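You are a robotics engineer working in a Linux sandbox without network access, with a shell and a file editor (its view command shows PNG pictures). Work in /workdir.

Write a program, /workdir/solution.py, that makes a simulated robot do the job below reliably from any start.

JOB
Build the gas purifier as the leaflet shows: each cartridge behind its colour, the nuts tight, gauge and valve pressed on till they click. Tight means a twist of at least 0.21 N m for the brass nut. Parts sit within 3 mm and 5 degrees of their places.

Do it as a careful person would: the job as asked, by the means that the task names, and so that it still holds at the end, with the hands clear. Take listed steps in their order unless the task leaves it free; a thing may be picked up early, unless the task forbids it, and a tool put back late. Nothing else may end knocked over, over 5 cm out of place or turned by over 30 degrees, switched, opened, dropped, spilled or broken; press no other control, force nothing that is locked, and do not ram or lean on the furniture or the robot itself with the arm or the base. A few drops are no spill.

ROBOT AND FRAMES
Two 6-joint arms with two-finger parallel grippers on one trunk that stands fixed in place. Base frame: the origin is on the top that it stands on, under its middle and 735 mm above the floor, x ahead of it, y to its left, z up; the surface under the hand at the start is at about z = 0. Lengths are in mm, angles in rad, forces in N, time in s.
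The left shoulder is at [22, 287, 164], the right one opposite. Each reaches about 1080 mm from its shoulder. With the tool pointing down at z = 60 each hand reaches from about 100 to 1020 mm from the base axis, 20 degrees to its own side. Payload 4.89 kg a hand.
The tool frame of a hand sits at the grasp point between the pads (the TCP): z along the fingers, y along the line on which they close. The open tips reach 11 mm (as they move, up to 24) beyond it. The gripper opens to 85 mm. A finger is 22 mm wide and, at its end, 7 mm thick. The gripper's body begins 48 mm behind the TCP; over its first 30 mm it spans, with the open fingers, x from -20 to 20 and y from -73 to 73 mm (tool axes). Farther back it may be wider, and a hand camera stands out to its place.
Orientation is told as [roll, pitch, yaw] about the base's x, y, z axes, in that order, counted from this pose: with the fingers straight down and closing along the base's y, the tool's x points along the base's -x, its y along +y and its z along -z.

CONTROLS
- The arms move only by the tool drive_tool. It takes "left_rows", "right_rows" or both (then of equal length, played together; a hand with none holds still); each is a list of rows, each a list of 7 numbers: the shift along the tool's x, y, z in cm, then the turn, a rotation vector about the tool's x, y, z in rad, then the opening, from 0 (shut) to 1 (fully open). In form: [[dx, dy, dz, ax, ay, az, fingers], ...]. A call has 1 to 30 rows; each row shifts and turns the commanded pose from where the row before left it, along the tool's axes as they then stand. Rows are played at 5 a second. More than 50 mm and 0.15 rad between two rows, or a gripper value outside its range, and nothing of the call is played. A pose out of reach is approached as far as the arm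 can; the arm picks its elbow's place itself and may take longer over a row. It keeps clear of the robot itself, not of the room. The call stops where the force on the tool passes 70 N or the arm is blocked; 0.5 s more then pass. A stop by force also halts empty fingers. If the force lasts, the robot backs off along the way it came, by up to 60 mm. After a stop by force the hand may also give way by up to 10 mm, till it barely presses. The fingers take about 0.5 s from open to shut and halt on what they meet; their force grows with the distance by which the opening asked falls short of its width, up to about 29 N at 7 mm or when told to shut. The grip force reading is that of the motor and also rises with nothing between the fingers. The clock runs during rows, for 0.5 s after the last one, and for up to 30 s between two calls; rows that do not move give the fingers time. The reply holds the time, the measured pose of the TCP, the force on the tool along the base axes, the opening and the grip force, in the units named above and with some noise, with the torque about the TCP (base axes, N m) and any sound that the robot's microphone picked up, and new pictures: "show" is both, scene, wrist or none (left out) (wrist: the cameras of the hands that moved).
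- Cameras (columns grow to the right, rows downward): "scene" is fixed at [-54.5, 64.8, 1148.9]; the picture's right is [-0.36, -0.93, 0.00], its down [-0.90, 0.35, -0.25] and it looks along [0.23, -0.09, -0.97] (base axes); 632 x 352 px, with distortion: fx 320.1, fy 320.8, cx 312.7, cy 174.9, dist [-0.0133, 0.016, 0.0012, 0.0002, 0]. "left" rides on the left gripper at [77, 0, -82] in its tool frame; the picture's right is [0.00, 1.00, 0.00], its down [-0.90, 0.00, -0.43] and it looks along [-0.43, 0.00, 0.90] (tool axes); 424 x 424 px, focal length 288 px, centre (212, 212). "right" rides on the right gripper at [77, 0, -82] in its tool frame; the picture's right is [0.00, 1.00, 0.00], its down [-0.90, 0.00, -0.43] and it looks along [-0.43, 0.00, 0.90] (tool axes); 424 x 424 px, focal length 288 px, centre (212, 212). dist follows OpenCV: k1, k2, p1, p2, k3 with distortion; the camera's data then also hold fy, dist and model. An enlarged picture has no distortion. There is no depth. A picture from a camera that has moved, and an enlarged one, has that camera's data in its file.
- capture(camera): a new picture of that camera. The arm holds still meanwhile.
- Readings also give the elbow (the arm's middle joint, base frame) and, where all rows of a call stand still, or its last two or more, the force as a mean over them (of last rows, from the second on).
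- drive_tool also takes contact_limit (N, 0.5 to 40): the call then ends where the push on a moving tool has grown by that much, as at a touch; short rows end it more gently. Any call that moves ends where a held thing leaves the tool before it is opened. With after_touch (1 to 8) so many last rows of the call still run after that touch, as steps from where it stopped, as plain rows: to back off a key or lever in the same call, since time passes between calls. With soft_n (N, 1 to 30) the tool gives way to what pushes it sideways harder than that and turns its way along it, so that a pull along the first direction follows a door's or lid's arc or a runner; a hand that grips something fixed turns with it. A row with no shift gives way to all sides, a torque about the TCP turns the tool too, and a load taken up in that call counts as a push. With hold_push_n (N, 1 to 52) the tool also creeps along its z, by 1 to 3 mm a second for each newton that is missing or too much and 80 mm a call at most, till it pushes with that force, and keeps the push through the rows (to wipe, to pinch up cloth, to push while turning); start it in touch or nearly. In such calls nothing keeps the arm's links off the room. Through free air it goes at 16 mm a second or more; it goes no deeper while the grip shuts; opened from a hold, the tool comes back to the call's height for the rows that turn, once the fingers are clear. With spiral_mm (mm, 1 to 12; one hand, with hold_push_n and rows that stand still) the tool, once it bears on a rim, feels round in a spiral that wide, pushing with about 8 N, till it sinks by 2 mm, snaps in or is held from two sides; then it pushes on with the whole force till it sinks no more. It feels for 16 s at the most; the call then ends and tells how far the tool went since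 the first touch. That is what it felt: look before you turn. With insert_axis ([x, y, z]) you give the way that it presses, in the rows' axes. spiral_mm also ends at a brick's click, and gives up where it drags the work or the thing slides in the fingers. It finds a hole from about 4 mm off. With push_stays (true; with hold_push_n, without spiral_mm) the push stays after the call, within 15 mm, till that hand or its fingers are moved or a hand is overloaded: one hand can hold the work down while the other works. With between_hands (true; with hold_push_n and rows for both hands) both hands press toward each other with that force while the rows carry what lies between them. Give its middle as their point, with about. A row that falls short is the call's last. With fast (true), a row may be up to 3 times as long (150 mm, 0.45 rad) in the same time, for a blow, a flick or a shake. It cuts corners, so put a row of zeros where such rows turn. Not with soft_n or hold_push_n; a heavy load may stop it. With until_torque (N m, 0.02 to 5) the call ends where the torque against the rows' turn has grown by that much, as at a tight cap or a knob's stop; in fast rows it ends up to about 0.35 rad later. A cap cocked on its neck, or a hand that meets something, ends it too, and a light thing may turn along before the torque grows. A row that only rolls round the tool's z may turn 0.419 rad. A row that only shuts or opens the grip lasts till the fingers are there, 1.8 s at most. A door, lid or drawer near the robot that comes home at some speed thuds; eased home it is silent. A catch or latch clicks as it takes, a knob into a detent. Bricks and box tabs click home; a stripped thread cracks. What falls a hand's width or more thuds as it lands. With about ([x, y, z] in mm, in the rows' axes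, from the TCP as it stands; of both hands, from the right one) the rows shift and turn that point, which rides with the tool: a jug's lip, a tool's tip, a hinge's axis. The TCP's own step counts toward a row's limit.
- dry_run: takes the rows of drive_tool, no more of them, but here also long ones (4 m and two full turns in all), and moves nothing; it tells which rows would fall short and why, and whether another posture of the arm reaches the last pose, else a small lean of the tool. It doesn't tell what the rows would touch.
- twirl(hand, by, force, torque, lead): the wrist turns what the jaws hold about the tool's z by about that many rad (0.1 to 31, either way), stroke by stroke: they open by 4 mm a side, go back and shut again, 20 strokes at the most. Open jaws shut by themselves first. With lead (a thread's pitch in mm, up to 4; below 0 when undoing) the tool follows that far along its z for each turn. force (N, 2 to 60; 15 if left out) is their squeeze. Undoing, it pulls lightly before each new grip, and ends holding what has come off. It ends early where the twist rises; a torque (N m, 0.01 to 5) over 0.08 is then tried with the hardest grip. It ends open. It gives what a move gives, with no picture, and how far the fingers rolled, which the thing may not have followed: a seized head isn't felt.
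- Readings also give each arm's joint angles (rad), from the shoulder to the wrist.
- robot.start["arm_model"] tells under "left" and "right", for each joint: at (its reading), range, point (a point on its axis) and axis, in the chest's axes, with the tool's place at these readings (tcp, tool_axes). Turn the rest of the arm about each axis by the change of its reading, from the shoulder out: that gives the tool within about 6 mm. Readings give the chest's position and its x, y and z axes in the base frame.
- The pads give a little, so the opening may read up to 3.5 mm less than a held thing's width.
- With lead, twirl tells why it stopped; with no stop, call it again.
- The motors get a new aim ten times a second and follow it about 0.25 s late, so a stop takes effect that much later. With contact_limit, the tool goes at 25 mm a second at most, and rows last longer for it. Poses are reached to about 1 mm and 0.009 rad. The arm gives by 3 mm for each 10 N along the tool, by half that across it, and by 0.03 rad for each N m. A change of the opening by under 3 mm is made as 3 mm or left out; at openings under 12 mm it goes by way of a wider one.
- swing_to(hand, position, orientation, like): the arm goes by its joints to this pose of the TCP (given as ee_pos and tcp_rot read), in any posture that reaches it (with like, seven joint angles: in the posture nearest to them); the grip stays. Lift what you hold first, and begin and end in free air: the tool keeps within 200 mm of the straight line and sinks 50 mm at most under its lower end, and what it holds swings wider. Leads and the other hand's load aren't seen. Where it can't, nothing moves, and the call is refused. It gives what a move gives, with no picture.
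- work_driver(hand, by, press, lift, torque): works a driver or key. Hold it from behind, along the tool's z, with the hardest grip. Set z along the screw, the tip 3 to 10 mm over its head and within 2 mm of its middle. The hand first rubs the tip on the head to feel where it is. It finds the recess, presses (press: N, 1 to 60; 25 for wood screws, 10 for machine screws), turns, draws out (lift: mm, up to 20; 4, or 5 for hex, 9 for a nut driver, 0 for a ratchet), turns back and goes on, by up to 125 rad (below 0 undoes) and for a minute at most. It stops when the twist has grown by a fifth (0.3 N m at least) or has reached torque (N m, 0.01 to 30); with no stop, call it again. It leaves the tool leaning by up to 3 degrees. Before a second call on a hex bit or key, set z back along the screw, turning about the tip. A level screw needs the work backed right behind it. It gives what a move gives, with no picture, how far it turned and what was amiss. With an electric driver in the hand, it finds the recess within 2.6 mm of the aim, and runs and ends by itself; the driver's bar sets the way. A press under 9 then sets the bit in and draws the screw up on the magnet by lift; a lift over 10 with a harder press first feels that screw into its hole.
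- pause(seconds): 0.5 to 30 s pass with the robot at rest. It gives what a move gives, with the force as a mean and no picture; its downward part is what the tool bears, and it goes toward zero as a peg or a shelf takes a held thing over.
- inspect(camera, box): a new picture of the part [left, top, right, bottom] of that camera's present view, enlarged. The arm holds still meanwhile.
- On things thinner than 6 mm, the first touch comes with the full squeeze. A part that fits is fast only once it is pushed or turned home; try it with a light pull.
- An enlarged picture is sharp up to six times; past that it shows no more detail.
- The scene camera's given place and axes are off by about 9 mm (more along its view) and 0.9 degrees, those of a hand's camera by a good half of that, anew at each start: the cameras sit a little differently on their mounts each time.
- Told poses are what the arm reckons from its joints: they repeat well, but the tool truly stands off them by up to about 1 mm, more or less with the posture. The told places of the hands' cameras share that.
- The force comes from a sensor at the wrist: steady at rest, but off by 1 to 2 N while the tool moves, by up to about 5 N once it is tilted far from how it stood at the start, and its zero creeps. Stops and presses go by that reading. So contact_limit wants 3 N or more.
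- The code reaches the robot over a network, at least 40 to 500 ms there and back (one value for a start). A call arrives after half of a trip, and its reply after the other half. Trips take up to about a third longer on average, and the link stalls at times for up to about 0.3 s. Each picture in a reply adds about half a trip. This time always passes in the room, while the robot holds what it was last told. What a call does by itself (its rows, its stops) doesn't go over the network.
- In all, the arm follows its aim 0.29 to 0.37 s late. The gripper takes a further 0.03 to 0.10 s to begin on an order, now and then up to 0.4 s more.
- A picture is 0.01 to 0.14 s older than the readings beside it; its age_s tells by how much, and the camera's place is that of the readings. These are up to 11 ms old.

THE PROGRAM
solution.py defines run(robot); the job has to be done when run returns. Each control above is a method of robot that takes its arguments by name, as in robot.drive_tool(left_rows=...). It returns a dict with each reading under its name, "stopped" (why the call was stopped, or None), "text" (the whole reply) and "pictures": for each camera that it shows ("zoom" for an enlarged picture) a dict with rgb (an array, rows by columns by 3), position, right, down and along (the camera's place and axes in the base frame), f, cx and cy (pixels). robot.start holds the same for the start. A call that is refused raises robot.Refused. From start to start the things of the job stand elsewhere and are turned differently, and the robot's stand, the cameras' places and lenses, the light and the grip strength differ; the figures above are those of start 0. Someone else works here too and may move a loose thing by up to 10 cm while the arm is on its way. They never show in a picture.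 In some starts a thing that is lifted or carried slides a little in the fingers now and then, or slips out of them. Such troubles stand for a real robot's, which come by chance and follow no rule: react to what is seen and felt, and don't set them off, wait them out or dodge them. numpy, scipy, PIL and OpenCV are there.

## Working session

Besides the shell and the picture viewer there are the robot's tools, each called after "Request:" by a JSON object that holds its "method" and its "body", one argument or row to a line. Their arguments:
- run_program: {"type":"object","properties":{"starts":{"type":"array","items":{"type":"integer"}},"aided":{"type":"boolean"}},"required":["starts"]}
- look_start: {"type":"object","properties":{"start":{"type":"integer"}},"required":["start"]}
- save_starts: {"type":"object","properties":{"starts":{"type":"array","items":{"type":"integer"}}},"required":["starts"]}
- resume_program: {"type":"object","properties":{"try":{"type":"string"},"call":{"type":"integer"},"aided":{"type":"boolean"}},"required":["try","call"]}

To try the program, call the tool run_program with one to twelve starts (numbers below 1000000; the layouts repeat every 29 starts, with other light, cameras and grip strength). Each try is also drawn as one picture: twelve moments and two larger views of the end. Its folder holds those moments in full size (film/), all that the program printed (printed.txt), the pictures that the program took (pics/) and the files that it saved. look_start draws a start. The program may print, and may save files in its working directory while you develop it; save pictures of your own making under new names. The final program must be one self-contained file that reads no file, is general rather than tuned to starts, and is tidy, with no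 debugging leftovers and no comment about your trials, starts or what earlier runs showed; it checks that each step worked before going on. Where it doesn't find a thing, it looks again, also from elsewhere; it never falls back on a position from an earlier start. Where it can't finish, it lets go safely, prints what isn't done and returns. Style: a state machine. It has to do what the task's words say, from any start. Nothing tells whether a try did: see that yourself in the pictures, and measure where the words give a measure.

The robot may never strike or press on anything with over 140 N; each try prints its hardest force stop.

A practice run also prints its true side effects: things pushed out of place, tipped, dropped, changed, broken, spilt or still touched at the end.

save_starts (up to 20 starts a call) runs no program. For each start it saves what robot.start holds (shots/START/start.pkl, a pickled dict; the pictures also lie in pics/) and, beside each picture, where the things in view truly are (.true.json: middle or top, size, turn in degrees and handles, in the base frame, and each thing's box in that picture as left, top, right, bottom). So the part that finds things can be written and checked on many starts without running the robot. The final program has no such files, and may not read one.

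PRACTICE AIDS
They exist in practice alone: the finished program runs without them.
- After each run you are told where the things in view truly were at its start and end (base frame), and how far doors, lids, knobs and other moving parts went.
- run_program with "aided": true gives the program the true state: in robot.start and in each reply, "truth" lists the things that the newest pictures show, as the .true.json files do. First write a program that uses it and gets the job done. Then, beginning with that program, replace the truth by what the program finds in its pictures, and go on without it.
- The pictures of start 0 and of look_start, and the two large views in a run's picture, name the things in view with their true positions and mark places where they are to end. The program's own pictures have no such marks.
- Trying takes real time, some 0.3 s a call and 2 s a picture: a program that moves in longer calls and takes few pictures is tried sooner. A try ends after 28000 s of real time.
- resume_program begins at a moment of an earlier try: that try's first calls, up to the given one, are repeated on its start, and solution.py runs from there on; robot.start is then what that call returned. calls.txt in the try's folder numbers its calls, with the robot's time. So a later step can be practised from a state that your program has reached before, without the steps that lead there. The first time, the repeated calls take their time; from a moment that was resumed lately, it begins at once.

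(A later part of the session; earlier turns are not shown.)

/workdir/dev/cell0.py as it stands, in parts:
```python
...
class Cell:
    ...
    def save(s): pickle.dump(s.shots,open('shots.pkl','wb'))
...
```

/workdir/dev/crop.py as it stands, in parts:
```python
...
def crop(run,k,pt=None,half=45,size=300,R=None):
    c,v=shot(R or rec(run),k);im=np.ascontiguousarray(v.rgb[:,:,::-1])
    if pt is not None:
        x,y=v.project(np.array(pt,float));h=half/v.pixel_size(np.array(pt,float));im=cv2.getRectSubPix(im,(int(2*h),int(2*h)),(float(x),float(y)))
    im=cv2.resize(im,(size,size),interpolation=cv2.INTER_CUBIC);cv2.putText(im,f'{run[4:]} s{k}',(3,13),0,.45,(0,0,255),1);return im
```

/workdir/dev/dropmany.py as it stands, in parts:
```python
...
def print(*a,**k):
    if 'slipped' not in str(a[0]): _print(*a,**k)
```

View /tmp/m.png

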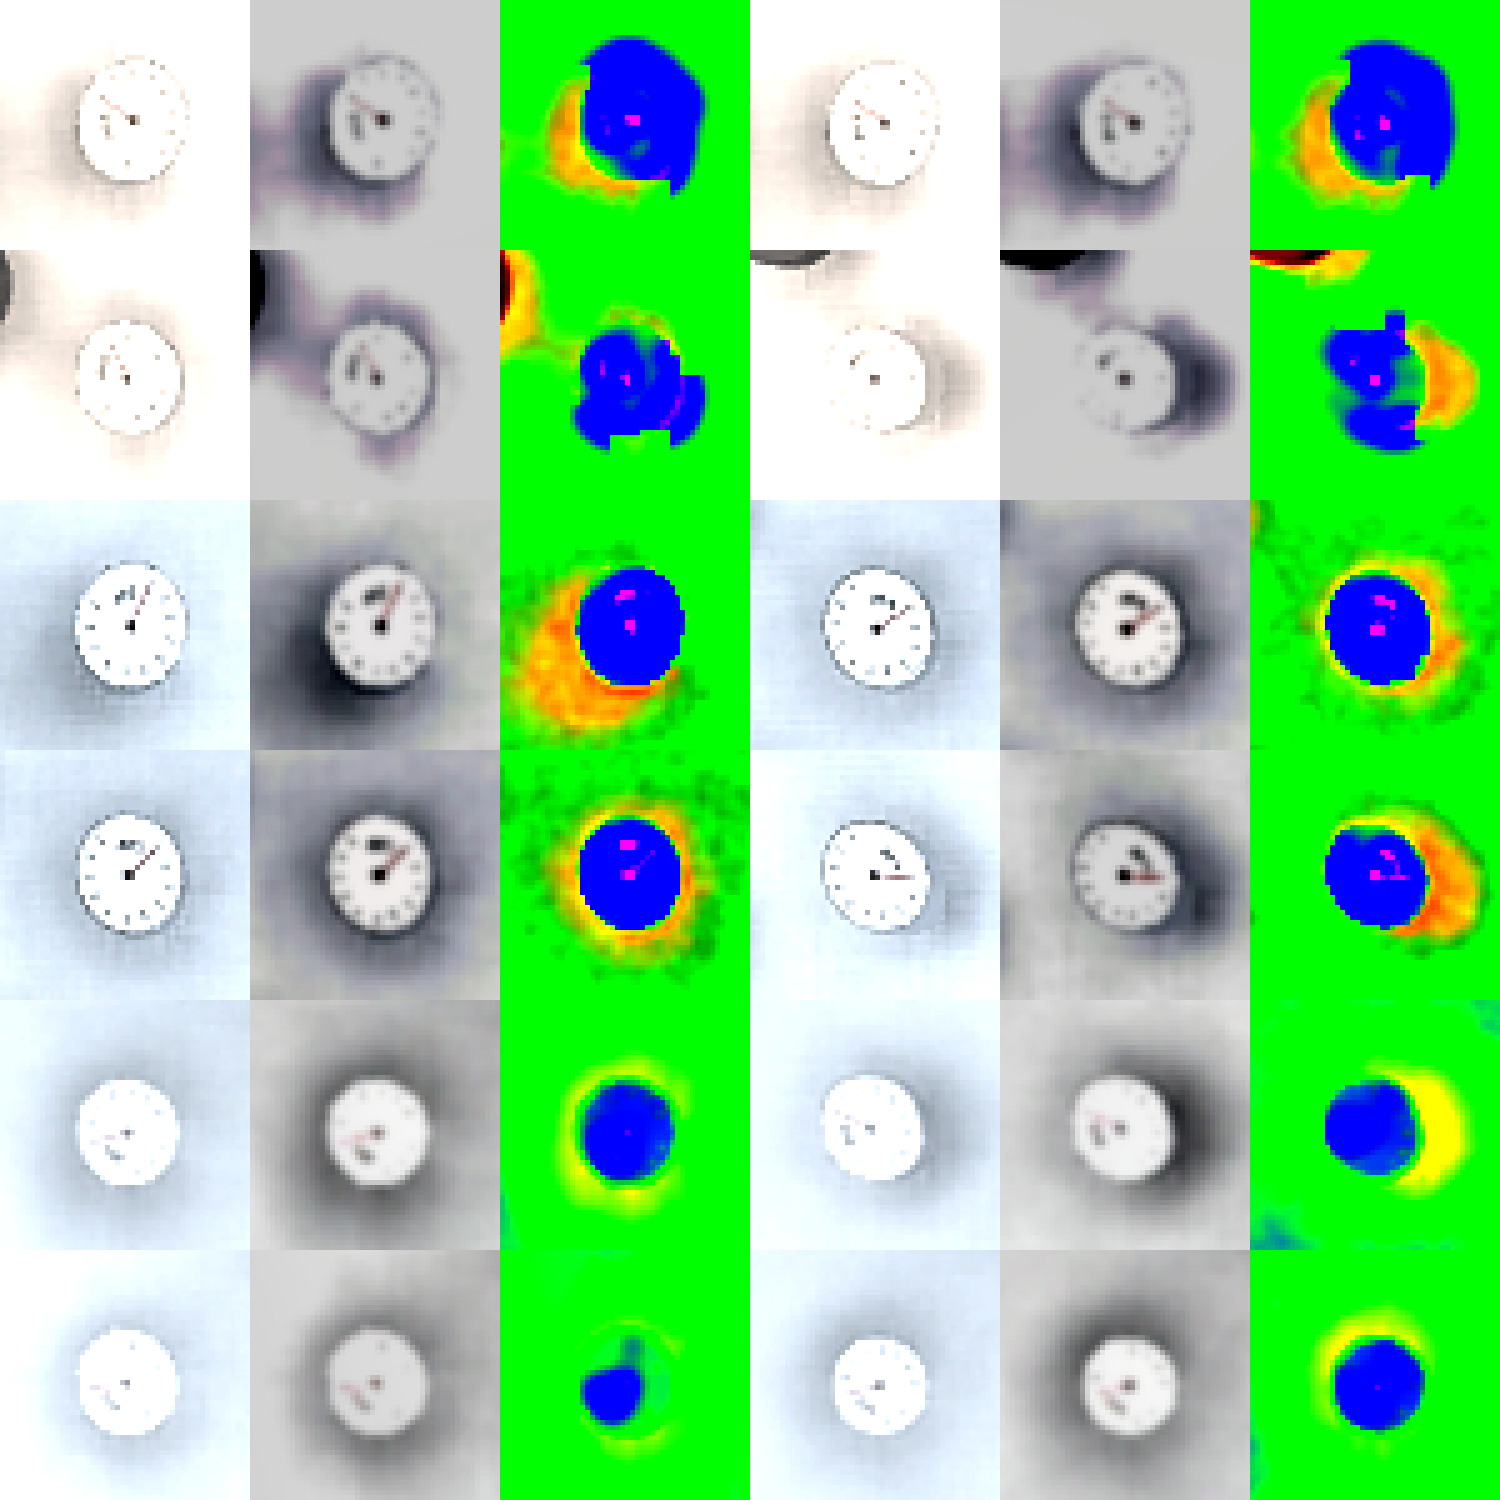

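```bash
cd /workdir && ls src dev && cat src/*.py > solution.py && python3 dev/lint.py | grep -v __init__; python3 -m py_compile solution.py && wc solution.py && diff <(cat /tmp/solution_18of19.py) solution.py
```

```text
dev:
an.py
b_drop.py
b_nut.py
b_nut2.py
cell0.py
cell1.py
crop.py
data.py
drop.py
dropblk.py
dropmany.py
drops.sh
e1.py
e10.py
e11.py
e12.py
e2.py
e3.py
e4.py
e5.py
e6.py
e7.py
e8.py
e9.py
full.py
glare.py
lay.py
leaf.py
lint.py
m1.py
man.pkl
mix.py
mont.py
off.py
p1.py
p2.py
p3.py
phantom.py
rec.py
replay.py
rl.py
s1.py
sh.py
slips.py
sub.py
t_214.py
t_216.py
t_23.py
t_419.py
t_419b.py
t_419c.py
t_any.py
t_blk.py
t_blk2.py
t_brd.py
t_brd2.py
t_clouds.py
t_clouds2.py
t_clouds3.py
t_det.py
t_dial.py
t_dry.py
t_fit.py
t_flip.py
t_geo.py
t_glare.py
t_held.py
t_held2.py
t_kin.py
t_lab.py
t_leaf.py
t_leaf2.py
t_leaf3.py
t_leaf4.py
t_leaf5.py
t_leaf6.py
t_leaf7.py
t_leaf8.py
t_leaf9.py
t_man.py
t_p2.py
t_p3.py
t_plan.py
t_pr.py
t_pr2.py
t_re.py
t_relay.py
t_rest.py
t_rt.py
t_srv.py
t_tip.py
t_v18.py
why.py
why2.py
whym2.py
whymove.py
whyplan.py
xlib.py

src:
a_kin.py
b_space.py
c_view.py
d1_manifold.py
d2_boards.py
d3_parts.py
d4_finding.py
e_motion.py
f_cell.py
g_plan.py
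h_job.py
DUP [] 2900 lines
  2899  16430 142313 solution.py
305c305
<         Bar(np.array([0.0, 0.0, 110.0]), np.array([-170.0, 0.0, 860.0]), 20.0),
---
>         Bar(np.array([0.0, 0.0, 110.0]), np.array([-170.0, 0.0, 860.0]), 36.0),
319a320
> BURNT_OUT = 251
403a405,416
>     def cast(self):
>         """The camera's colour cast, as the brightest pixels show it that are not burnt out."""
>         rgb = cv2.blur(self.rgb, (4, 4))[self.open] + 2.0
>         rgb = rgb[rgb.max(1) < BURNT_OUT]
>         white = np.median(rgb[rgb.max(1) >= np.percentile(rgb.max(1), 88)], 0)
>         return white / white.min()
> 
>     def restored(self):
>         """The picture with its burnt-out greys raised to the camera's cast."""
>         grey = self.rgb.min(2, keepdims=True) * np.median(self.arm.casts, 0)
>         return (self.rgb + np.maximum(grey - 255, 0)).astype(np.float32)
> 
407c420
<             rgb = self.rgb.astype(np.float32) + 2
---
>             rgb = self.restored() + 2
427c440,445
<             self.cache[name] = np.uint8(255 * COLOURS[name](*np.moveaxis(self.tones(), -1, 0)))
---
>             like = COLOURS[name](*np.moveaxis(self.tones(), -1, 0))
>             if name == "dial":
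>                 like = np.maximum(like, self.printed_white())
>             if name == "table":
>                 like = like * (1 - self.printed_white())
>             self.cache[name] = np.uint8(255 * like)
429a448,454
>     def printed_white(self):
>         """Burnt-out white among fine marks: all that tells a dial from a table that is burnt out too."""
>         grey = self.rgb.min(2)
>         ground = cv2.morphologyEx(grey, cv2.MORPH_CLOSE, np.ones((5, 5), np.uint8))
>         marks = (ground >= BURNT_OUT) * step_up(ground - grey.astype(np.float32), 10, 30)
>         return (ground >= BURNT_OUT) * step_up(cv2.GaussianBlur(marks, (0, 0), 2.5), 0.015, 0.05)
> 
1411c1436
<         self.mount_error = np.zeros(6)
---
>         self.mount_error, self.casts = np.zeros(6), [np.ones(3)]
1784c1809,1812
<         return View(picture, arm, self.robot_balls(arm))
---
>         view = View(picture, arm, self.robot_balls(arm))
>         if points is None:
>             arm.casts.append(view.cast())
>         return view
```

Request:
{"method": "run_program", "body": {
  "starts": [449,450,451,452,453,454,455,456,457,458]
}}

```text
start 449: the program ran to its end; ended at 1552 s after 623 calls; force stops 0; side effects: none; picture: runs/053_start449/film.png
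truly, at the start (base frame, mm): drying cartridge middle [210.0, 194.0, 42.0], turned -105.0 degrees; column sleeve middle [85.0, 184.0, 50.0], turned 148.0 degrees; column lid middle [251.0, -525.0, 11.0], turned 82.0 degrees; oxygen cartridge middle [147.0, 292.0, 42.0], turned 134.0 degrees; column sleeve middle [316.0, 206.0, 50.0], turned 27.0 degrees; column lid middle [457.0, -431.0, 11.0], turned -48.0 degrees; carbon cartridge middle [166.0, 8.0, 42.0], turned -76.0 degrees; column sleeve middle [103.0, -59.0, 50.0], turned -11.0 degrees; column lid middle [236.0, -312.0, 11.0], turned 95.0 degrees; brass nut middle [94.0, -227.0, 9.0], turned -63.0 degrees; brass nut middle [173.0, -278.0, 9.0], turned -170.0 degrees; brass nut middle [172.0, -385.0, 9.0], turned -101.0 degrees; pressure gauge middle [361.0, -311.0, 18.0], turned -83.0 degrees; relief valve middle [376.0, -405.0, 14.0], turned 94.0 degrees; purifier leaflet middle [540.0, -36.0, 133.0], turned -90.0 degrees; pellet case middle [620.0, -470.0, 9.0], turned -8.0 degrees
truly, at the end (base frame, mm): drying cartridge middle [304.0, 10.0, 80.0], turned -75.0 degrees; column sleeve middle [304.0, -150.0, 80.0], turned 117.0 degrees; column lid middle [304.0, -149.0, 133.0], turned -129.0 degrees; oxygen cartridge middle [304.0, -71.0, 80.0], turned -136.0 degrees; column sleeve middle [304.0, 9.0, 80.0], turned 12.0 degrees; column lid middle [304.0, -70.0, 133.0], turned 27.0 degrees; carbon cartridge middle [304.0, -150.0, 80.0], turned -97.0 degrees; column sleeve middle [305.0, -70.0, 80.0], turned -57.0 degrees; column lid middle [304.0, 10.0, 133.0], turned 125.0 degrees; brass nut middle [304.0, -70.0, 152.0], turned -141.0 degrees; brass nut middle [304.0, -150.0, 152.0], turned 9.0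 degrees; brass nut middle [304.0, 10.0, 152.0], turned -110.0 degrees; pressure gauge middle [240.0, -30.0, 53.0], turned -81.0 degrees; relief valve middle [240.0, -110.0, 55.0], turned -89.0 degrees
carry: the oxygen cartridge slipped out of the fingers
The purifier is built.

start 450: the program ran to its end; ended at 1377 s after 523 calls; force stops 0; side effects: none; picture: runs/053_start450/film.png
truly, at the start (base frame, mm): drying cartridge middle [313.0, 258.0, 42.0], turned 164.0 degrees; column sleeve middle [394.0, -80.0, 50.0], turned -17.0 degrees; column lid middle [241.0, -524.0, 11.0], turned -23.0 degrees; oxygen cartridge middle [207.0, 310.0, 42.0], turned -101.0 degrees; column sleeve middle [78.0, 51.0, 50.0], turned -2.0 degrees; column lid middle [331.0, -375.0, 11.0], turned 104.0 degrees; carbon cartridge middle [151.0, 61.0, 42.0], turned -67.0 degrees; column sleeve middle [323.0, 118.0, 50.0], turned 75.0 degrees; column lid middle [322.0, -479.0, 11.0], turned -70.0 degrees; brass nut middle [343.0, -290.0, 9.0], turned -57.0 degrees; brass nut middle [197.0, -368.0, 9.0], turned -125.0 degrees; pressure gauge middle [285.0, -269.0, 18.0], turned -90.0 degrees; relief valve middle [458.0, -348.0, 20.0], turned -95.0 degrees; purifier leaflet middle [551.0, -94.0, 133.0], turned -88.0 degrees
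truly, at the end (base frame, mm): drying cartridge middle [304.0, 10.0, 80.0], turned 149.0 degrees; column sleeve middle [305.0, -70.0, 80.0], turned 88.0 degrees; column lid middle [304.0, -70.0, 133.0], turned 96.0 degrees; oxygen cartridge middle [304.0, -69.0, 80.0], turned -131.0 degrees; column sleeve middle [304.0, -150.0, 80.0], turned 177.0 degrees; column lid middle [304.0, -150.0, 133.0], turned -167.0 degrees; carbon cartridge middle [305.0, -150.0, 80.0], turned -52.0 degrees; column sleeve middle [303.0, 11.0, 80.0], turned 75.0 degrees; column lid middle [304.0, 10.0, 133.0], turned -10.0 degrees; brass nut middle [304.0, 10.0, 152.0], turned -63.0 degrees; brass nut middle [304.0, -150.0, 152.0], turned -65.0 degrees; brass nut middle [304.0, -70.0, 152.0], turned 172.0 degrees; pressure gauge middle [240.0, -30.0, 53.0], turned -30.0 degrees; relief valve middle [240.0, -110.0, 55.0], turned -5.0 degrees
truly, parts that move: brown sample box lid flap turns from 90 (shut) to 0 (open) degrees: 0 at the start, 0 to 0 on the way, 0 at the end
The purifier is built.

start 451: the program ran to its end; ended at 1323 s after 548 calls; force stops 0; side effects: none; picture: runs/053_start451/film.png
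truly, at the start (base frame, mm): drying cartridge middle [298.0, 344.0, 42.0], turned -91.0 degrees; column sleeve middle [318.0, 425.0, 50.0], turned 119.0 degrees; column lid middle [137.0, 21.0, 11.0], turned 119.0 degrees; oxygen cartridge middle [219.0, 299.0, 42.0], turned 134.0 degrees; column sleeve middle [140.0, 188.0, 50.0], turned 118.0 degrees; column lid middle [416.0, -87.0, 11.0], turned -160.0 degrees; carbon cartridge middle [338.0, 194.0, 42.0], turned 132.0 degrees; column sleeve middle [425.0, 273.0, 50.0], turned -94.0 degrees; column lid middle [387.0, -286.0, 11.0], turned 53.0 degrees; brass nut middle [178.0, -120.0, 9.0], turned -112.0 degrees; brass nut middle [111.0, -217.0, 9.0], turned -109.0 degrees; brass nut middle [286.0, -340.0, 9.0], turned -114.0 degrees; pressure gauge middle [289.0, -257.0, 18.0], turned -71.0 degrees; relief valve middle [405.0, -191.0, 20.0], turned -83.0 degrees; purifier leaflet middle [589.0, -75.0, 133.0], turned -91.0 degrees
truly, at the end (base frame, mm): drying cartridge middle [305.0, 110.0, 80.0], turned -106.0 degrees; column sleeve middle [304.0, 31.0, 80.0], turned -151.0 degrees; column lid middle [305.0, 30.0, 133.0], turned 29.0 degrees; oxygen cartridge middle [303.0, 31.0, 80.0], turned 103.0 degrees; column sleeve middle [303.0, -50.0, 80.0], turned 72.0 degrees; column lid middle [304.0, 111.0, 133.0], turned -38.0 degrees; carbon cartridge middle [304.0, -50.0, 80.0], turned 72.0 degrees; column sleeve middle [304.0, 111.0, 80.0], turned -94.0 degrees; column lid middle [304.0, -50.0, 133.0], turned 97.0 degrees; brass nut middle [304.0, 110.0, 152.0], turned -141.0 degrees; brass nut middle [304.0, 30.0, 152.0], turned -171.0 degrees; brass nut middle [304.0, -50.0, 152.0], turned -83.0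 degrees; pressure gauge middle [240.0, 70.0, 53.0], turned -86.0 degrees; relief valve middle [240.0, -10.0, 55.0], turned -83.0 degrees
The purifier is built.

start 452: the program ran to its end; ended at 1387 s after 511 calls; force stops 0; side effects: none; picture: runs/053_start452/film.png
truly, at the start (base frame, mm): drying cartridge middle [222.0, 203.0, 42.0], turned -79.0 degrees; column sleeve middle [423.0, 135.0, 50.0], turned -102.0 degrees; column lid middle [336.0, -477.0, 11.0], turned -139.0 degrees; oxygen cartridge middle [196.0, 291.0, 42.0], turned -58.0 degrees; column sleeve middle [313.0, 464.0, 50.0], turned -79.0 degrees; column lid middle [129.0, -216.0, 11.0], turned -113.0 degrees; carbon cartridge middle [235.0, 131.0, 42.0], turned -158.0 degrees; column sleeve middle [404.0, -80.0, 50.0], turned -110.0 degrees; column lid middle [118.0, -299.0, 11.0], turned -29.0 degrees; brass nut middle [168.0, -117.0, 9.0], turned -126.0 degrees; brass nut middle [282.0, -296.0, 9.0], turned -157.0 degrees; brass nut middle [240.0, -361.0, 9.0], turned 60.0 degrees; pressure gauge middle [348.0, -236.0, 18.0], turned -94.0 degrees; relief valve middle [274.0, -224.0, 20.0], turned -85.0 degrees; purifier leaflet middle [588.0, -111.0, 133.0], turned -87.0 degrees
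truly, at the end (base frame, mm): drying cartridge middle [303.0, 60.0, 80.0], turned -94.0 degrees; column sleeve middle [304.0, -20.0, 80.0], turned -86.0 degrees; column lid middle [305.0, 61.0, 133.0], turned -49.0 degrees; oxygen cartridge middle [304.0, -20.0, 80.0], turned -87.0 degrees; column sleeve middle [304.0, -99.0, 80.0], turned 41.0 degrees; column lid middle [304.0, -21.0, 133.0], turned -98.0 degrees; carbon cartridge middle [305.0, -100.0, 80.0], turned 171.0 degrees; column sleeve middle [304.0, 60.0, 80.0], turned -110.0 degrees; column lid middle [304.0, -100.0, 133.0], turned -44.0 degrees; brass nut middle [304.0, 60.0, 152.0], turned -119.0 degrees; brass nut middle [304.0, -100.0, 152.0], turned -85.0 degrees; brass nut middle [304.0, -20.0, 152.0], turned 41.0 degrees; pressure gauge middle [240.0, 20.0, 53.0], turned -108.0 degrees; relief valve middle [240.0, -60.0, 55.0], turned -55.0 degrees
The purifier is built.

start 453: the program ran to its end; ended at 1457 s after 563 calls; force stops 0; side effects: none; picture: runs/053_start453/film.png
truly, at the start (base frame, mm): drying cartridge middle [225.0, 262.0, 42.0], turned -52.0 degrees; column sleeve middle [175.0, -76.0, 50.0], turned -137.0 degrees; column lid middle [365.0, -241.0, 11.0], turned 39.0 degrees; oxygen cartridge middle [285.0, 355.0, 42.0], turned 175.0 degrees; column sleeve middle [83.0, -65.0, 50.0], turned 159.0 degrees; column lid middle [231.0, -407.0, 11.0], turned -114.0 degrees; carbon cartridge middle [307.0, 124.0, 42.0], turned 18.0 degrees; column sleeve middle [436.0, 156.0, 50.0], turned 114.0 degrees; column lid middle [158.0, -314.0, 11.0], turned -23.0 degrees; brass nut middle [177.0, -192.0, 9.0], turned -62.0 degrees; brass nut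 middle [126.0, -210.0, 9.0], turned -96.0 degrees; brass nut middle [309.0, -432.0, 9.0], turned -74.0 degrees; pressure gauge middle [287.0, -315.0, 18.0], turned -91.0 degrees; relief valve middle [415.0, -393.0, 14.0], turned -45.0 degrees; purifier leaflet middle [555.0, -119.0, 133.0], turned -87.0 degrees; pellet case middle [620.0, -470.0, 9.0], turned -8.0 degrees
truly, at the end (base frame, mm): drying cartridge middle [304.0, 10.0, 80.0], turned -67.0 degrees; column sleeve middle [304.0, -71.0, 80.0], turned 163.0 degrees; column lid middle [304.0, -70.0, 133.0], turned -21.0 degrees; oxygen cartridge middle [304.0, -71.0, 80.0], turned -170.0 degrees; column sleeve middle [303.0, 10.0, 80.0], turned 173.0 degrees; column lid middle [304.0, -150.0, 133.0], turned -39.0 degrees; carbon cartridge middle [303.0, -150.0, 80.0], turned -12.0 degrees; column sleeve middle [304.0, -150.0, 80.0], turned 54.0 degrees; column lid middle [303.0, 10.0, 133.0], turned -53.0 degrees; brass nut middle [304.0, -70.0, 152.0], turned -77.0 degrees; brass nut middle [304.0, 10.0, 152.0], turned -121.0 degrees; brass nut middle [304.0, -150.0, 152.0], turned -57.0 degrees; pressure gauge middle [240.0, -30.0, 53.0], turned -90.0 degrees; relief valve middle [241.0, -110.0, 55.0], turned 91.0 degrees
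The purifier is built.

start 454: the program ran to its end; ended at 1497 s after 552 calls; force stops 0; side effects: none; picture: runs/053_start454/film.png
truly, at the start (base frame, mm): drying cartridge middle [183.0, 132.0, 42.0], turned -57.0 degrees; column sleeve middle [180.0, -129.0, 50.0], turned 22.0 degrees; column lid middle [272.0, -277.0, 11.0], turned 87.0 degrees; oxygen cartridge middle [355.0, 208.0, 42.0], turned 23.0 degrees; column sleeve middle [177.0, 201.0, 50.0], turned -156.0 degrees; carbon cartridge middle [301.0, 183.0, 42.0], turned -71.0 degrees; column sleeve middle [430.0, -35.0, 50.0], turned 77.0 degrees; column lid middle [444.0, -526.0, 11.0], turned -57.0 degrees; brass nut middle [172.0, -211.0, 9.0], turned -70.0 degrees; brass nut middle [79.0, -299.0, 9.0], turned 144.0 degrees; brass nut middle [146.0, -290.0, 9.0], turned -93.0 degrees; pressure gauge middle [382.0, -301.0, 18.0], turned -67.0 degrees; relief valve middle [408.0, -364.0, 20.0], turned -117.0 degrees; wafer case middle [620.0, -590.0, 9.0], turned 6.0 degrees; purifier leaflet middle [598.0, 7.0, 133.0], turned -88.0 degrees; pellet case middle [620.0, -470.0, 9.0], turned -8.0 degrees
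truly, at the end (base frame, mm): drying cartridge middle [304.0, 11.0, 80.0], turned -87.0 degrees; column sleeve middle [304.0, 10.0, 80.0], turned 22.0 degrees; column lid middle [304.0, -150.0, 133.0], turned 87.0 degrees; oxygen cartridge middle [303.0, -71.0, 80.0], turned 53.0 degrees; column sleeve middle [304.0, -70.0, 80.0], turned -156.0 degrees; column lid middle [304.0, 9.0, 133.0], turned -108.0 degrees; carbon cartridge middle [304.0, -150.0, 80.0], turned -131.0 degrees; column sleeve middle [304.0, -149.0, 80.0], turned 91.0 degrees; column lid middle [303.0, -71.0, 133.0], turned 33.0 degrees; brass nut middle [304.0, -70.0, 152.0], turned -85.0 degrees; brass nut middle [304.0, 10.0, 152.0], turned -49.0 degrees; brass nut middle [304.0, -150.0, 152.0], turned 143.0 degrees; pressure gauge middle [240.0, -30.0, 53.0], turned -38.0 degrees; relief valve middle [240.0, -110.0, 55.0], turned -57.0 degrees
truly, parts that move: brown sample box lid flap turns from 90 (shut) to 0 (open) degrees: 0 at the start, 0 to 0 on the way, 0 at the end
The purifier is built.

start 455: the program ran to its end; ended at 1780 s after 665 calls; force stops 0; side effects: none; picture: runs/053_start455/film.png
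truly, at the start (base frame, mm): drying cartridge middle [313.0, 270.0, 42.0], turned -60.0 degrees; column sleeve middle [403.0, 3.0, 50.0], turned -81.0 degrees; column lid middle [110.0, -22.0, 11.0], turned -161.0 degrees; oxygen cartridge middle [365.0, 465.0, 42.0], turned 162.0 degrees; column sleeve middle [372.0, 90.0, 50.0], turned 173.0 degrees; column lid middle [110.0, -228.0, 11.0], turned -39.0 degrees; carbon cartridge middle [133.0, 194.0, 42.0], turned -155.0 degrees; column sleeve middle [167.0, 284.0, 50.0], turned 151.0 degrees; column lid middle [381.0, -104.0, 11.0], turned 64.0 degrees; brass nut middle [292.0, -171.0, 9.0], turned -112.0 degrees; brass nut middle [249.0, -256.0, 9.0], turned -100.0 degrees; brass nut middle [199.0, -211.0, 9.0], turned -67.0 degrees; pressure gauge middle [314.0, -260.0, 18.0], turned -71.0 degrees; relief valve middle [445.0, -171.0, 14.0], turned 92.0 degrees; purifier leaflet middle [568.0, 87.0, 133.0], turned -96.0 degrees
truly, at the end (base frame, mm): 
carry: the carbon cartridge slipped out of the fingers
carry: the sleeve has shifted in the fingers
carry: the sleeve has shifted in the fingers
carry: the sleeve has shifted in the fingers
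carry: the sleeve has shifted in the fingers
The purifier is built.

start 456: the program ran to its end; ended at 1349 s after 516 calls; force stops 0; side effects: none; picture: runs/053_start456/film.png
truly, at the start (base frame, mm): drying cartridge middle [304.0, 373.0, 42.0], turned -94.0 degrees; column sleeve middle [422.0, 249.0, 50.0], turned 162.0 degrees; column lid middle [147.0, -256.0, 11.0], turned 165.0 degrees; oxygen cartridge middle [297.0, 597.0, 42.0], turned -112.0 degrees; column sleeve middle [164.0, 234.0, 50.0], turned 15.0 degrees; column lid middle [147.0, 106.0, 11.0], turned -86.0 degrees; carbon cartridge middle [213.0, 352.0, 42.0], turned -106.0 degrees; column sleeve middle [374.0, 449.0, 50.0], turned 150.0 degrees; column lid middle [357.0, -320.0, 11.0], turned -48.0 degrees; brass nut middle [161.0, -24.0, 9.0], turned -115.0 degrees; brass nut middle [339.0, -77.0, 9.0], turned 5.0 degrees; brass nut middle [202.0, -106.0, 9.0], turned -52.0 degrees; pressure gauge middle [293.0, -141.0, 18.0], turned -78.0 degrees; relief valve middle [405.0, -63.0, 20.0], turned -117.0 degrees; purifier leaflet middle [585.0, 157.0, 133.0], turned -86.0 degrees
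truly, at the end (base frame, mm): drying cartridge middle [305.0, 210.0, 80.0], turned -79.0 degrees; column sleeve middle [304.0, 210.0, 80.0], turned 162.0 degrees; column lid middle [304.0, 130.0, 133.0], turned 150.0 degrees; oxygen cartridge middle [304.0, 130.0, 80.0], turned -36.0 degrees; column sleeve middle [304.0, 50.0, 80.0], turned -30.0 degrees; column lid middle [304.0, 210.0, 133.0], turned -41.0 degrees; carbon cartridge middle [304.0, 49.0, 80.0], turned 59.0 degrees; column sleeve middle [304.0, 131.0, 80.0], turned -90.0 degrees; column lid middle [304.0, 50.0, 133.0], turned 12.0 degrees; brass nut middle [304.0, 210.0, 152.0], turned 108.0 degrees; brass nut middle [304.0, 130.0, 152.0], turned -26.0 degrees; brass nut middle [304.0, 50.0, 152.0], turned -105.0 degrees; pressure gauge middle [240.0, 170.0, 53.0], turned -108.0 degrees; relief valve middle [240.0, 90.0, 55.0], turned -117.0 degrees
The purifier is built.

start 457: the program ran to its end; ended at 1505 s after 600 calls; force stops 0; side effects: none; picture: runs/053_start457/film.png
truly, at the start (base frame, mm): drying cartridge middle [169.0, 2.0, 42.0], turned 75.0 degrees; column sleeve middle [402.0, 87.0, 50.0], turned 150.0 degrees; column lid middle [382.0, 4.0, 11.0], turned 72.0 degrees; oxygen cartridge middle [189.0, 165.0, 42.0], turned -118.0 degrees; column lid middle [395.0, -278.0, 11.0], turned -79.0 degrees; carbon cartridge middle [328.0, 101.0, 42.0], turned -102.0 degrees; column sleeve middle [443.0, 348.0, 50.0], turned -33.0 degrees; column lid middle [70.0, -195.0, 11.0], turned -87.0 degrees; brass nut middle [243.0, -310.0, 9.0], turned -117.0 degrees; brass nut middle [160.0, -366.0, 9.0], turned 163.0 degrees; brass nut middle [201.0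, -460.0, 9.0], turned 108.0 degrees; pressure gauge middle [306.0, -380.0, 18.0], turned -128.0 degrees; relief valve middle [435.0, -395.0, 14.0], turned -130.0 degrees; purifier leaflet middle [580.0, -113.0, 133.0], turned -96.0 degrees; pellet case middle [620.0, -520.0, 9.0], turned -8.0 degrees; wafer case middle [620.0, -640.0, 9.0], turned 6.0 degrees
truly, at the end (base frame, mm): drying cartridge middle [304.0, -40.0, 80.0], turned 60.0 degrees; column sleeve middle [303.0, -200.0, 80.0], turned 165.0 degrees; column lid middle [305.0, -40.0, 133.0], turned -64.0 degrees; oxygen cartridge middle [304.0, -119.0, 80.0], turned -133.0 degrees; column sleeve middle [304.0, -120.0, 80.0], turned -71.0 degrees; column lid middle [305.0, -120.0, 133.0], turned -109.0 degrees; carbon cartridge middle [304.0, -200.0, 80.0], turned -132.0 degrees; column sleeve middle [304.0, -40.0, 80.0], turned -49.0 degrees; column lid middle [304.0, -200.0, 133.0], turned -117.0 degrees; brass nut middle [304.0, -120.0, 152.0], turned -169.0 degrees; brass nut middle [304.0, -200.0, 152.0], turned -27.0 degrees; brass nut middle [304.0, -40.0, 152.0], turned 109.0 degrees; pressure gauge middle [240.0, -80.0, 53.0], turned -98.0 degrees; relief valve middle [241.0, -160.0, 56.0], turned 45.0 degrees
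truly, parts that move: brown sample box lid flap turns from 90 (shut) to 0 (open) degrees: 0 at the start, 0 to 0 on the way, 0 at the end
The purifier is built.

start 458: the program ran to its end; ended at 1382 s after 548 calls; force stops 0; side effects: none; picture: runs/053_start458/film.png
truly, at the start (base frame, mm): drying cartridge middle [220.0, 6.0, 42.0], turned 22.0 degrees; column lid middle [578.0, 412.0, 11.0], turned 152.0 degrees; oxygen cartridge middle [250.0, -179.0, 42.0], turned -82.0 degrees; column sleeve middle [534.0, 13.0, 50.0], turned 102.0 degrees; column lid middle [582.0, 581.0, 11.0], turned 39.0 degrees; carbon cartridge middle [292.0, 17.0, 42.0], turned 77.0 degrees; column sleeve middle [388.0, -104.0, 50.0], turned 82.0 degrees; column lid middle [908.0, 406.0, 11.0], turned 32.0 degrees; brass nut middle [663.0, 201.0, 9.0], turned 82.0 degrees; brass nut middle [751.0, 197.0, 9.0], turned -170.0 degrees; brass nut middle [847.0, 314.0, 9.0], turned 28.0 degrees; pressure gauge middle [625.0, 355.0, 18.0], turned 44.0 degrees; relief valve middle [695.0, 450.0, 14.0], turned 80.0 degrees; purifier leaflet middle [279.0, 334.0, 133.0], turned 53.0 degrees
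truly, at the end (base frame, mm): drying cartridge middle [415.0, 137.0, 80.0], turned 22.0 degrees; column sleeve middle [415.0, 137.0, 80.0], turned 36.0 degrees; column lid middle [414.0, 137.0, 133.0], turned -89.0 degrees; oxygen cartridge middle [472.0, 194.0, 80.0], turned -67.0 degrees; column sleeve middle [527.0, 251.0, 80.0], turned 117.0 degrees; column lid middle [471.0, 193.0, 133.0], turned 25.0 degrees; carbon cartridge middle [528.0, 250.0, 80.0], turned 77.0 degrees; column sleeve middle [471.0, 194.0, 80.0], turned 97.0 degrees; column lid middle [527.0, 250.0, 133.0], turned 31.0 degrees; brass nut middle [414.0, 137.0, 152.0], turned -3.0 degrees; brass nut middle [528.0, 250.0, 152.0], turned 160.0 degrees; brass nut middle [471.0, 194.0, 152.0], turned -34.0 degrees; pressure gauge middle [488.0, 120.0, 53.0], turned 163.0 degrees; relief valve middle [545.0, 177.0, 55.0], turned -88.0 degrees
The purifier is built.
```

View /workdir/runs/053_start455/film.png

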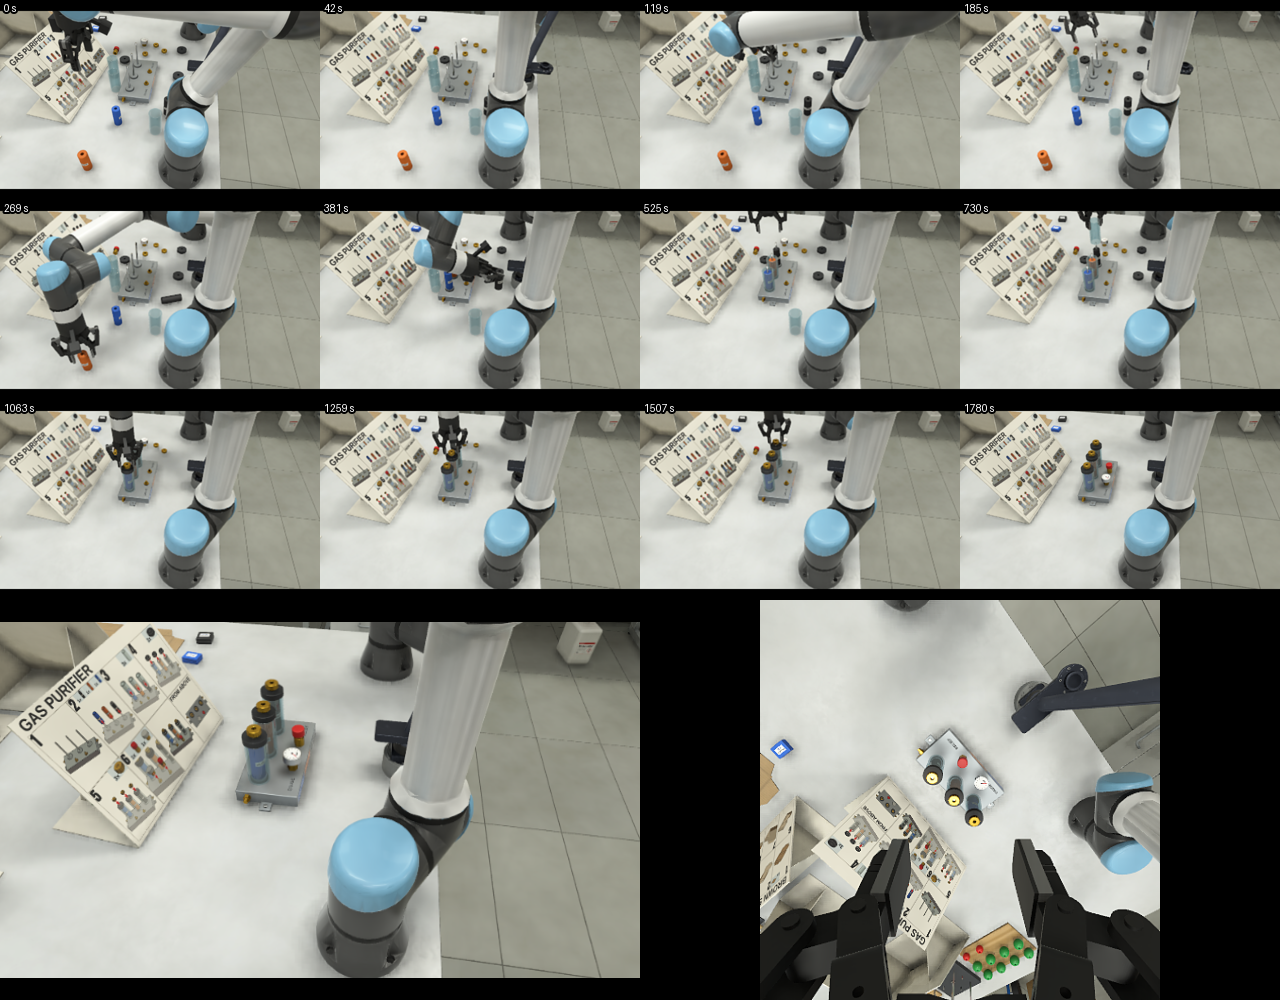

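```bash
cd /workdir && cp solution.py /tmp/solution_10of10.py && rm -rf /tmp/src_bak_9 && cp -r src /tmp/src_bak_9 && ls runs/053_start455 runs/053_start455/film && cat runs/053_start455/printed.txt && tail -12 runs/053_start455/calls.txt | cut -c1-250; ls runs/053_start455/pics | tail -8
```

```text
runs/053_start455:
calls.txt
film
film.png
pics
printed.txt
solution.py

runs/053_start455/film:
00_0s.png
01_42s.png
02_119s.png
03_185s.png
04_269s.png
05_381s.png
06_525s.png
07_730s.png
08_1063s.png
09_1259s.png
10_1507s.png
11_1780s.png
carry: the carbon cartridge slipped out of the fingers
carry: the sleeve has shifted in the fingers
carry: the sleeve has shifted in the fingers
carry: the sleeve has shifted in the fingers
carry: the sleeve has shifted in the fingers
The purifier is built.
654 1756.7 s drive_tool
655 1757.9 s drive_tool
656 1759.1 s drive_tool
657 1760.4 s drive_tool
658 1761.6 s drive_tool
659 1763.1 s drive_tool
660 1764.7 s drive_tool
661 1765.1 s inspect
662 1770.3 s drive_tool
663 1770.7 s inspect
664 1775.8 s drive_tool
665 1780.0 s drive_tool
698_zoom.json
698_zoom.png
701_zoom.json
701_zoom.png
717_zoom.json
717_zoom.png
719_zoom.json
719_zoom.png
```

```bash
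cd /workdir && python3 - <<'E'
from PIL import Image
import glob
ps=sorted(glob.glob('runs/053_start455/pics/*.png'))[-6:]
ims=[Image.open(p).convert('RGB') for p in ps]
print([(p[-14:],i.size) for p,i in zip(ps,ims)])
f=Image.open('runs/053_start455/film/11_1780s.png').convert('RGB')
print(f.size)
W=Image.new('RGB',(1350,900))
for k,i in enumerate(ims[-5:]):
    i.thumbnail((450,450)); W.paste(i,((k%3)*450,(k//3)*450))
c=f.crop((200,30,360,200)).resize((424,450),Image.LANCZOS); W.paste(c,(900,450))
W.save('/tmp/m.png')
E
```

```text
[('s/685_zoom.png', (424, 424)), ('s/695_zoom.png', (424, 424)), ('s/698_zoom.png', (424, 424)), ('s/701_zoom.png', (424, 424)), ('s/717_zoom.png', (424, 424)), ('s/719_zoom.png', (424, 424))]
(640, 400)
```

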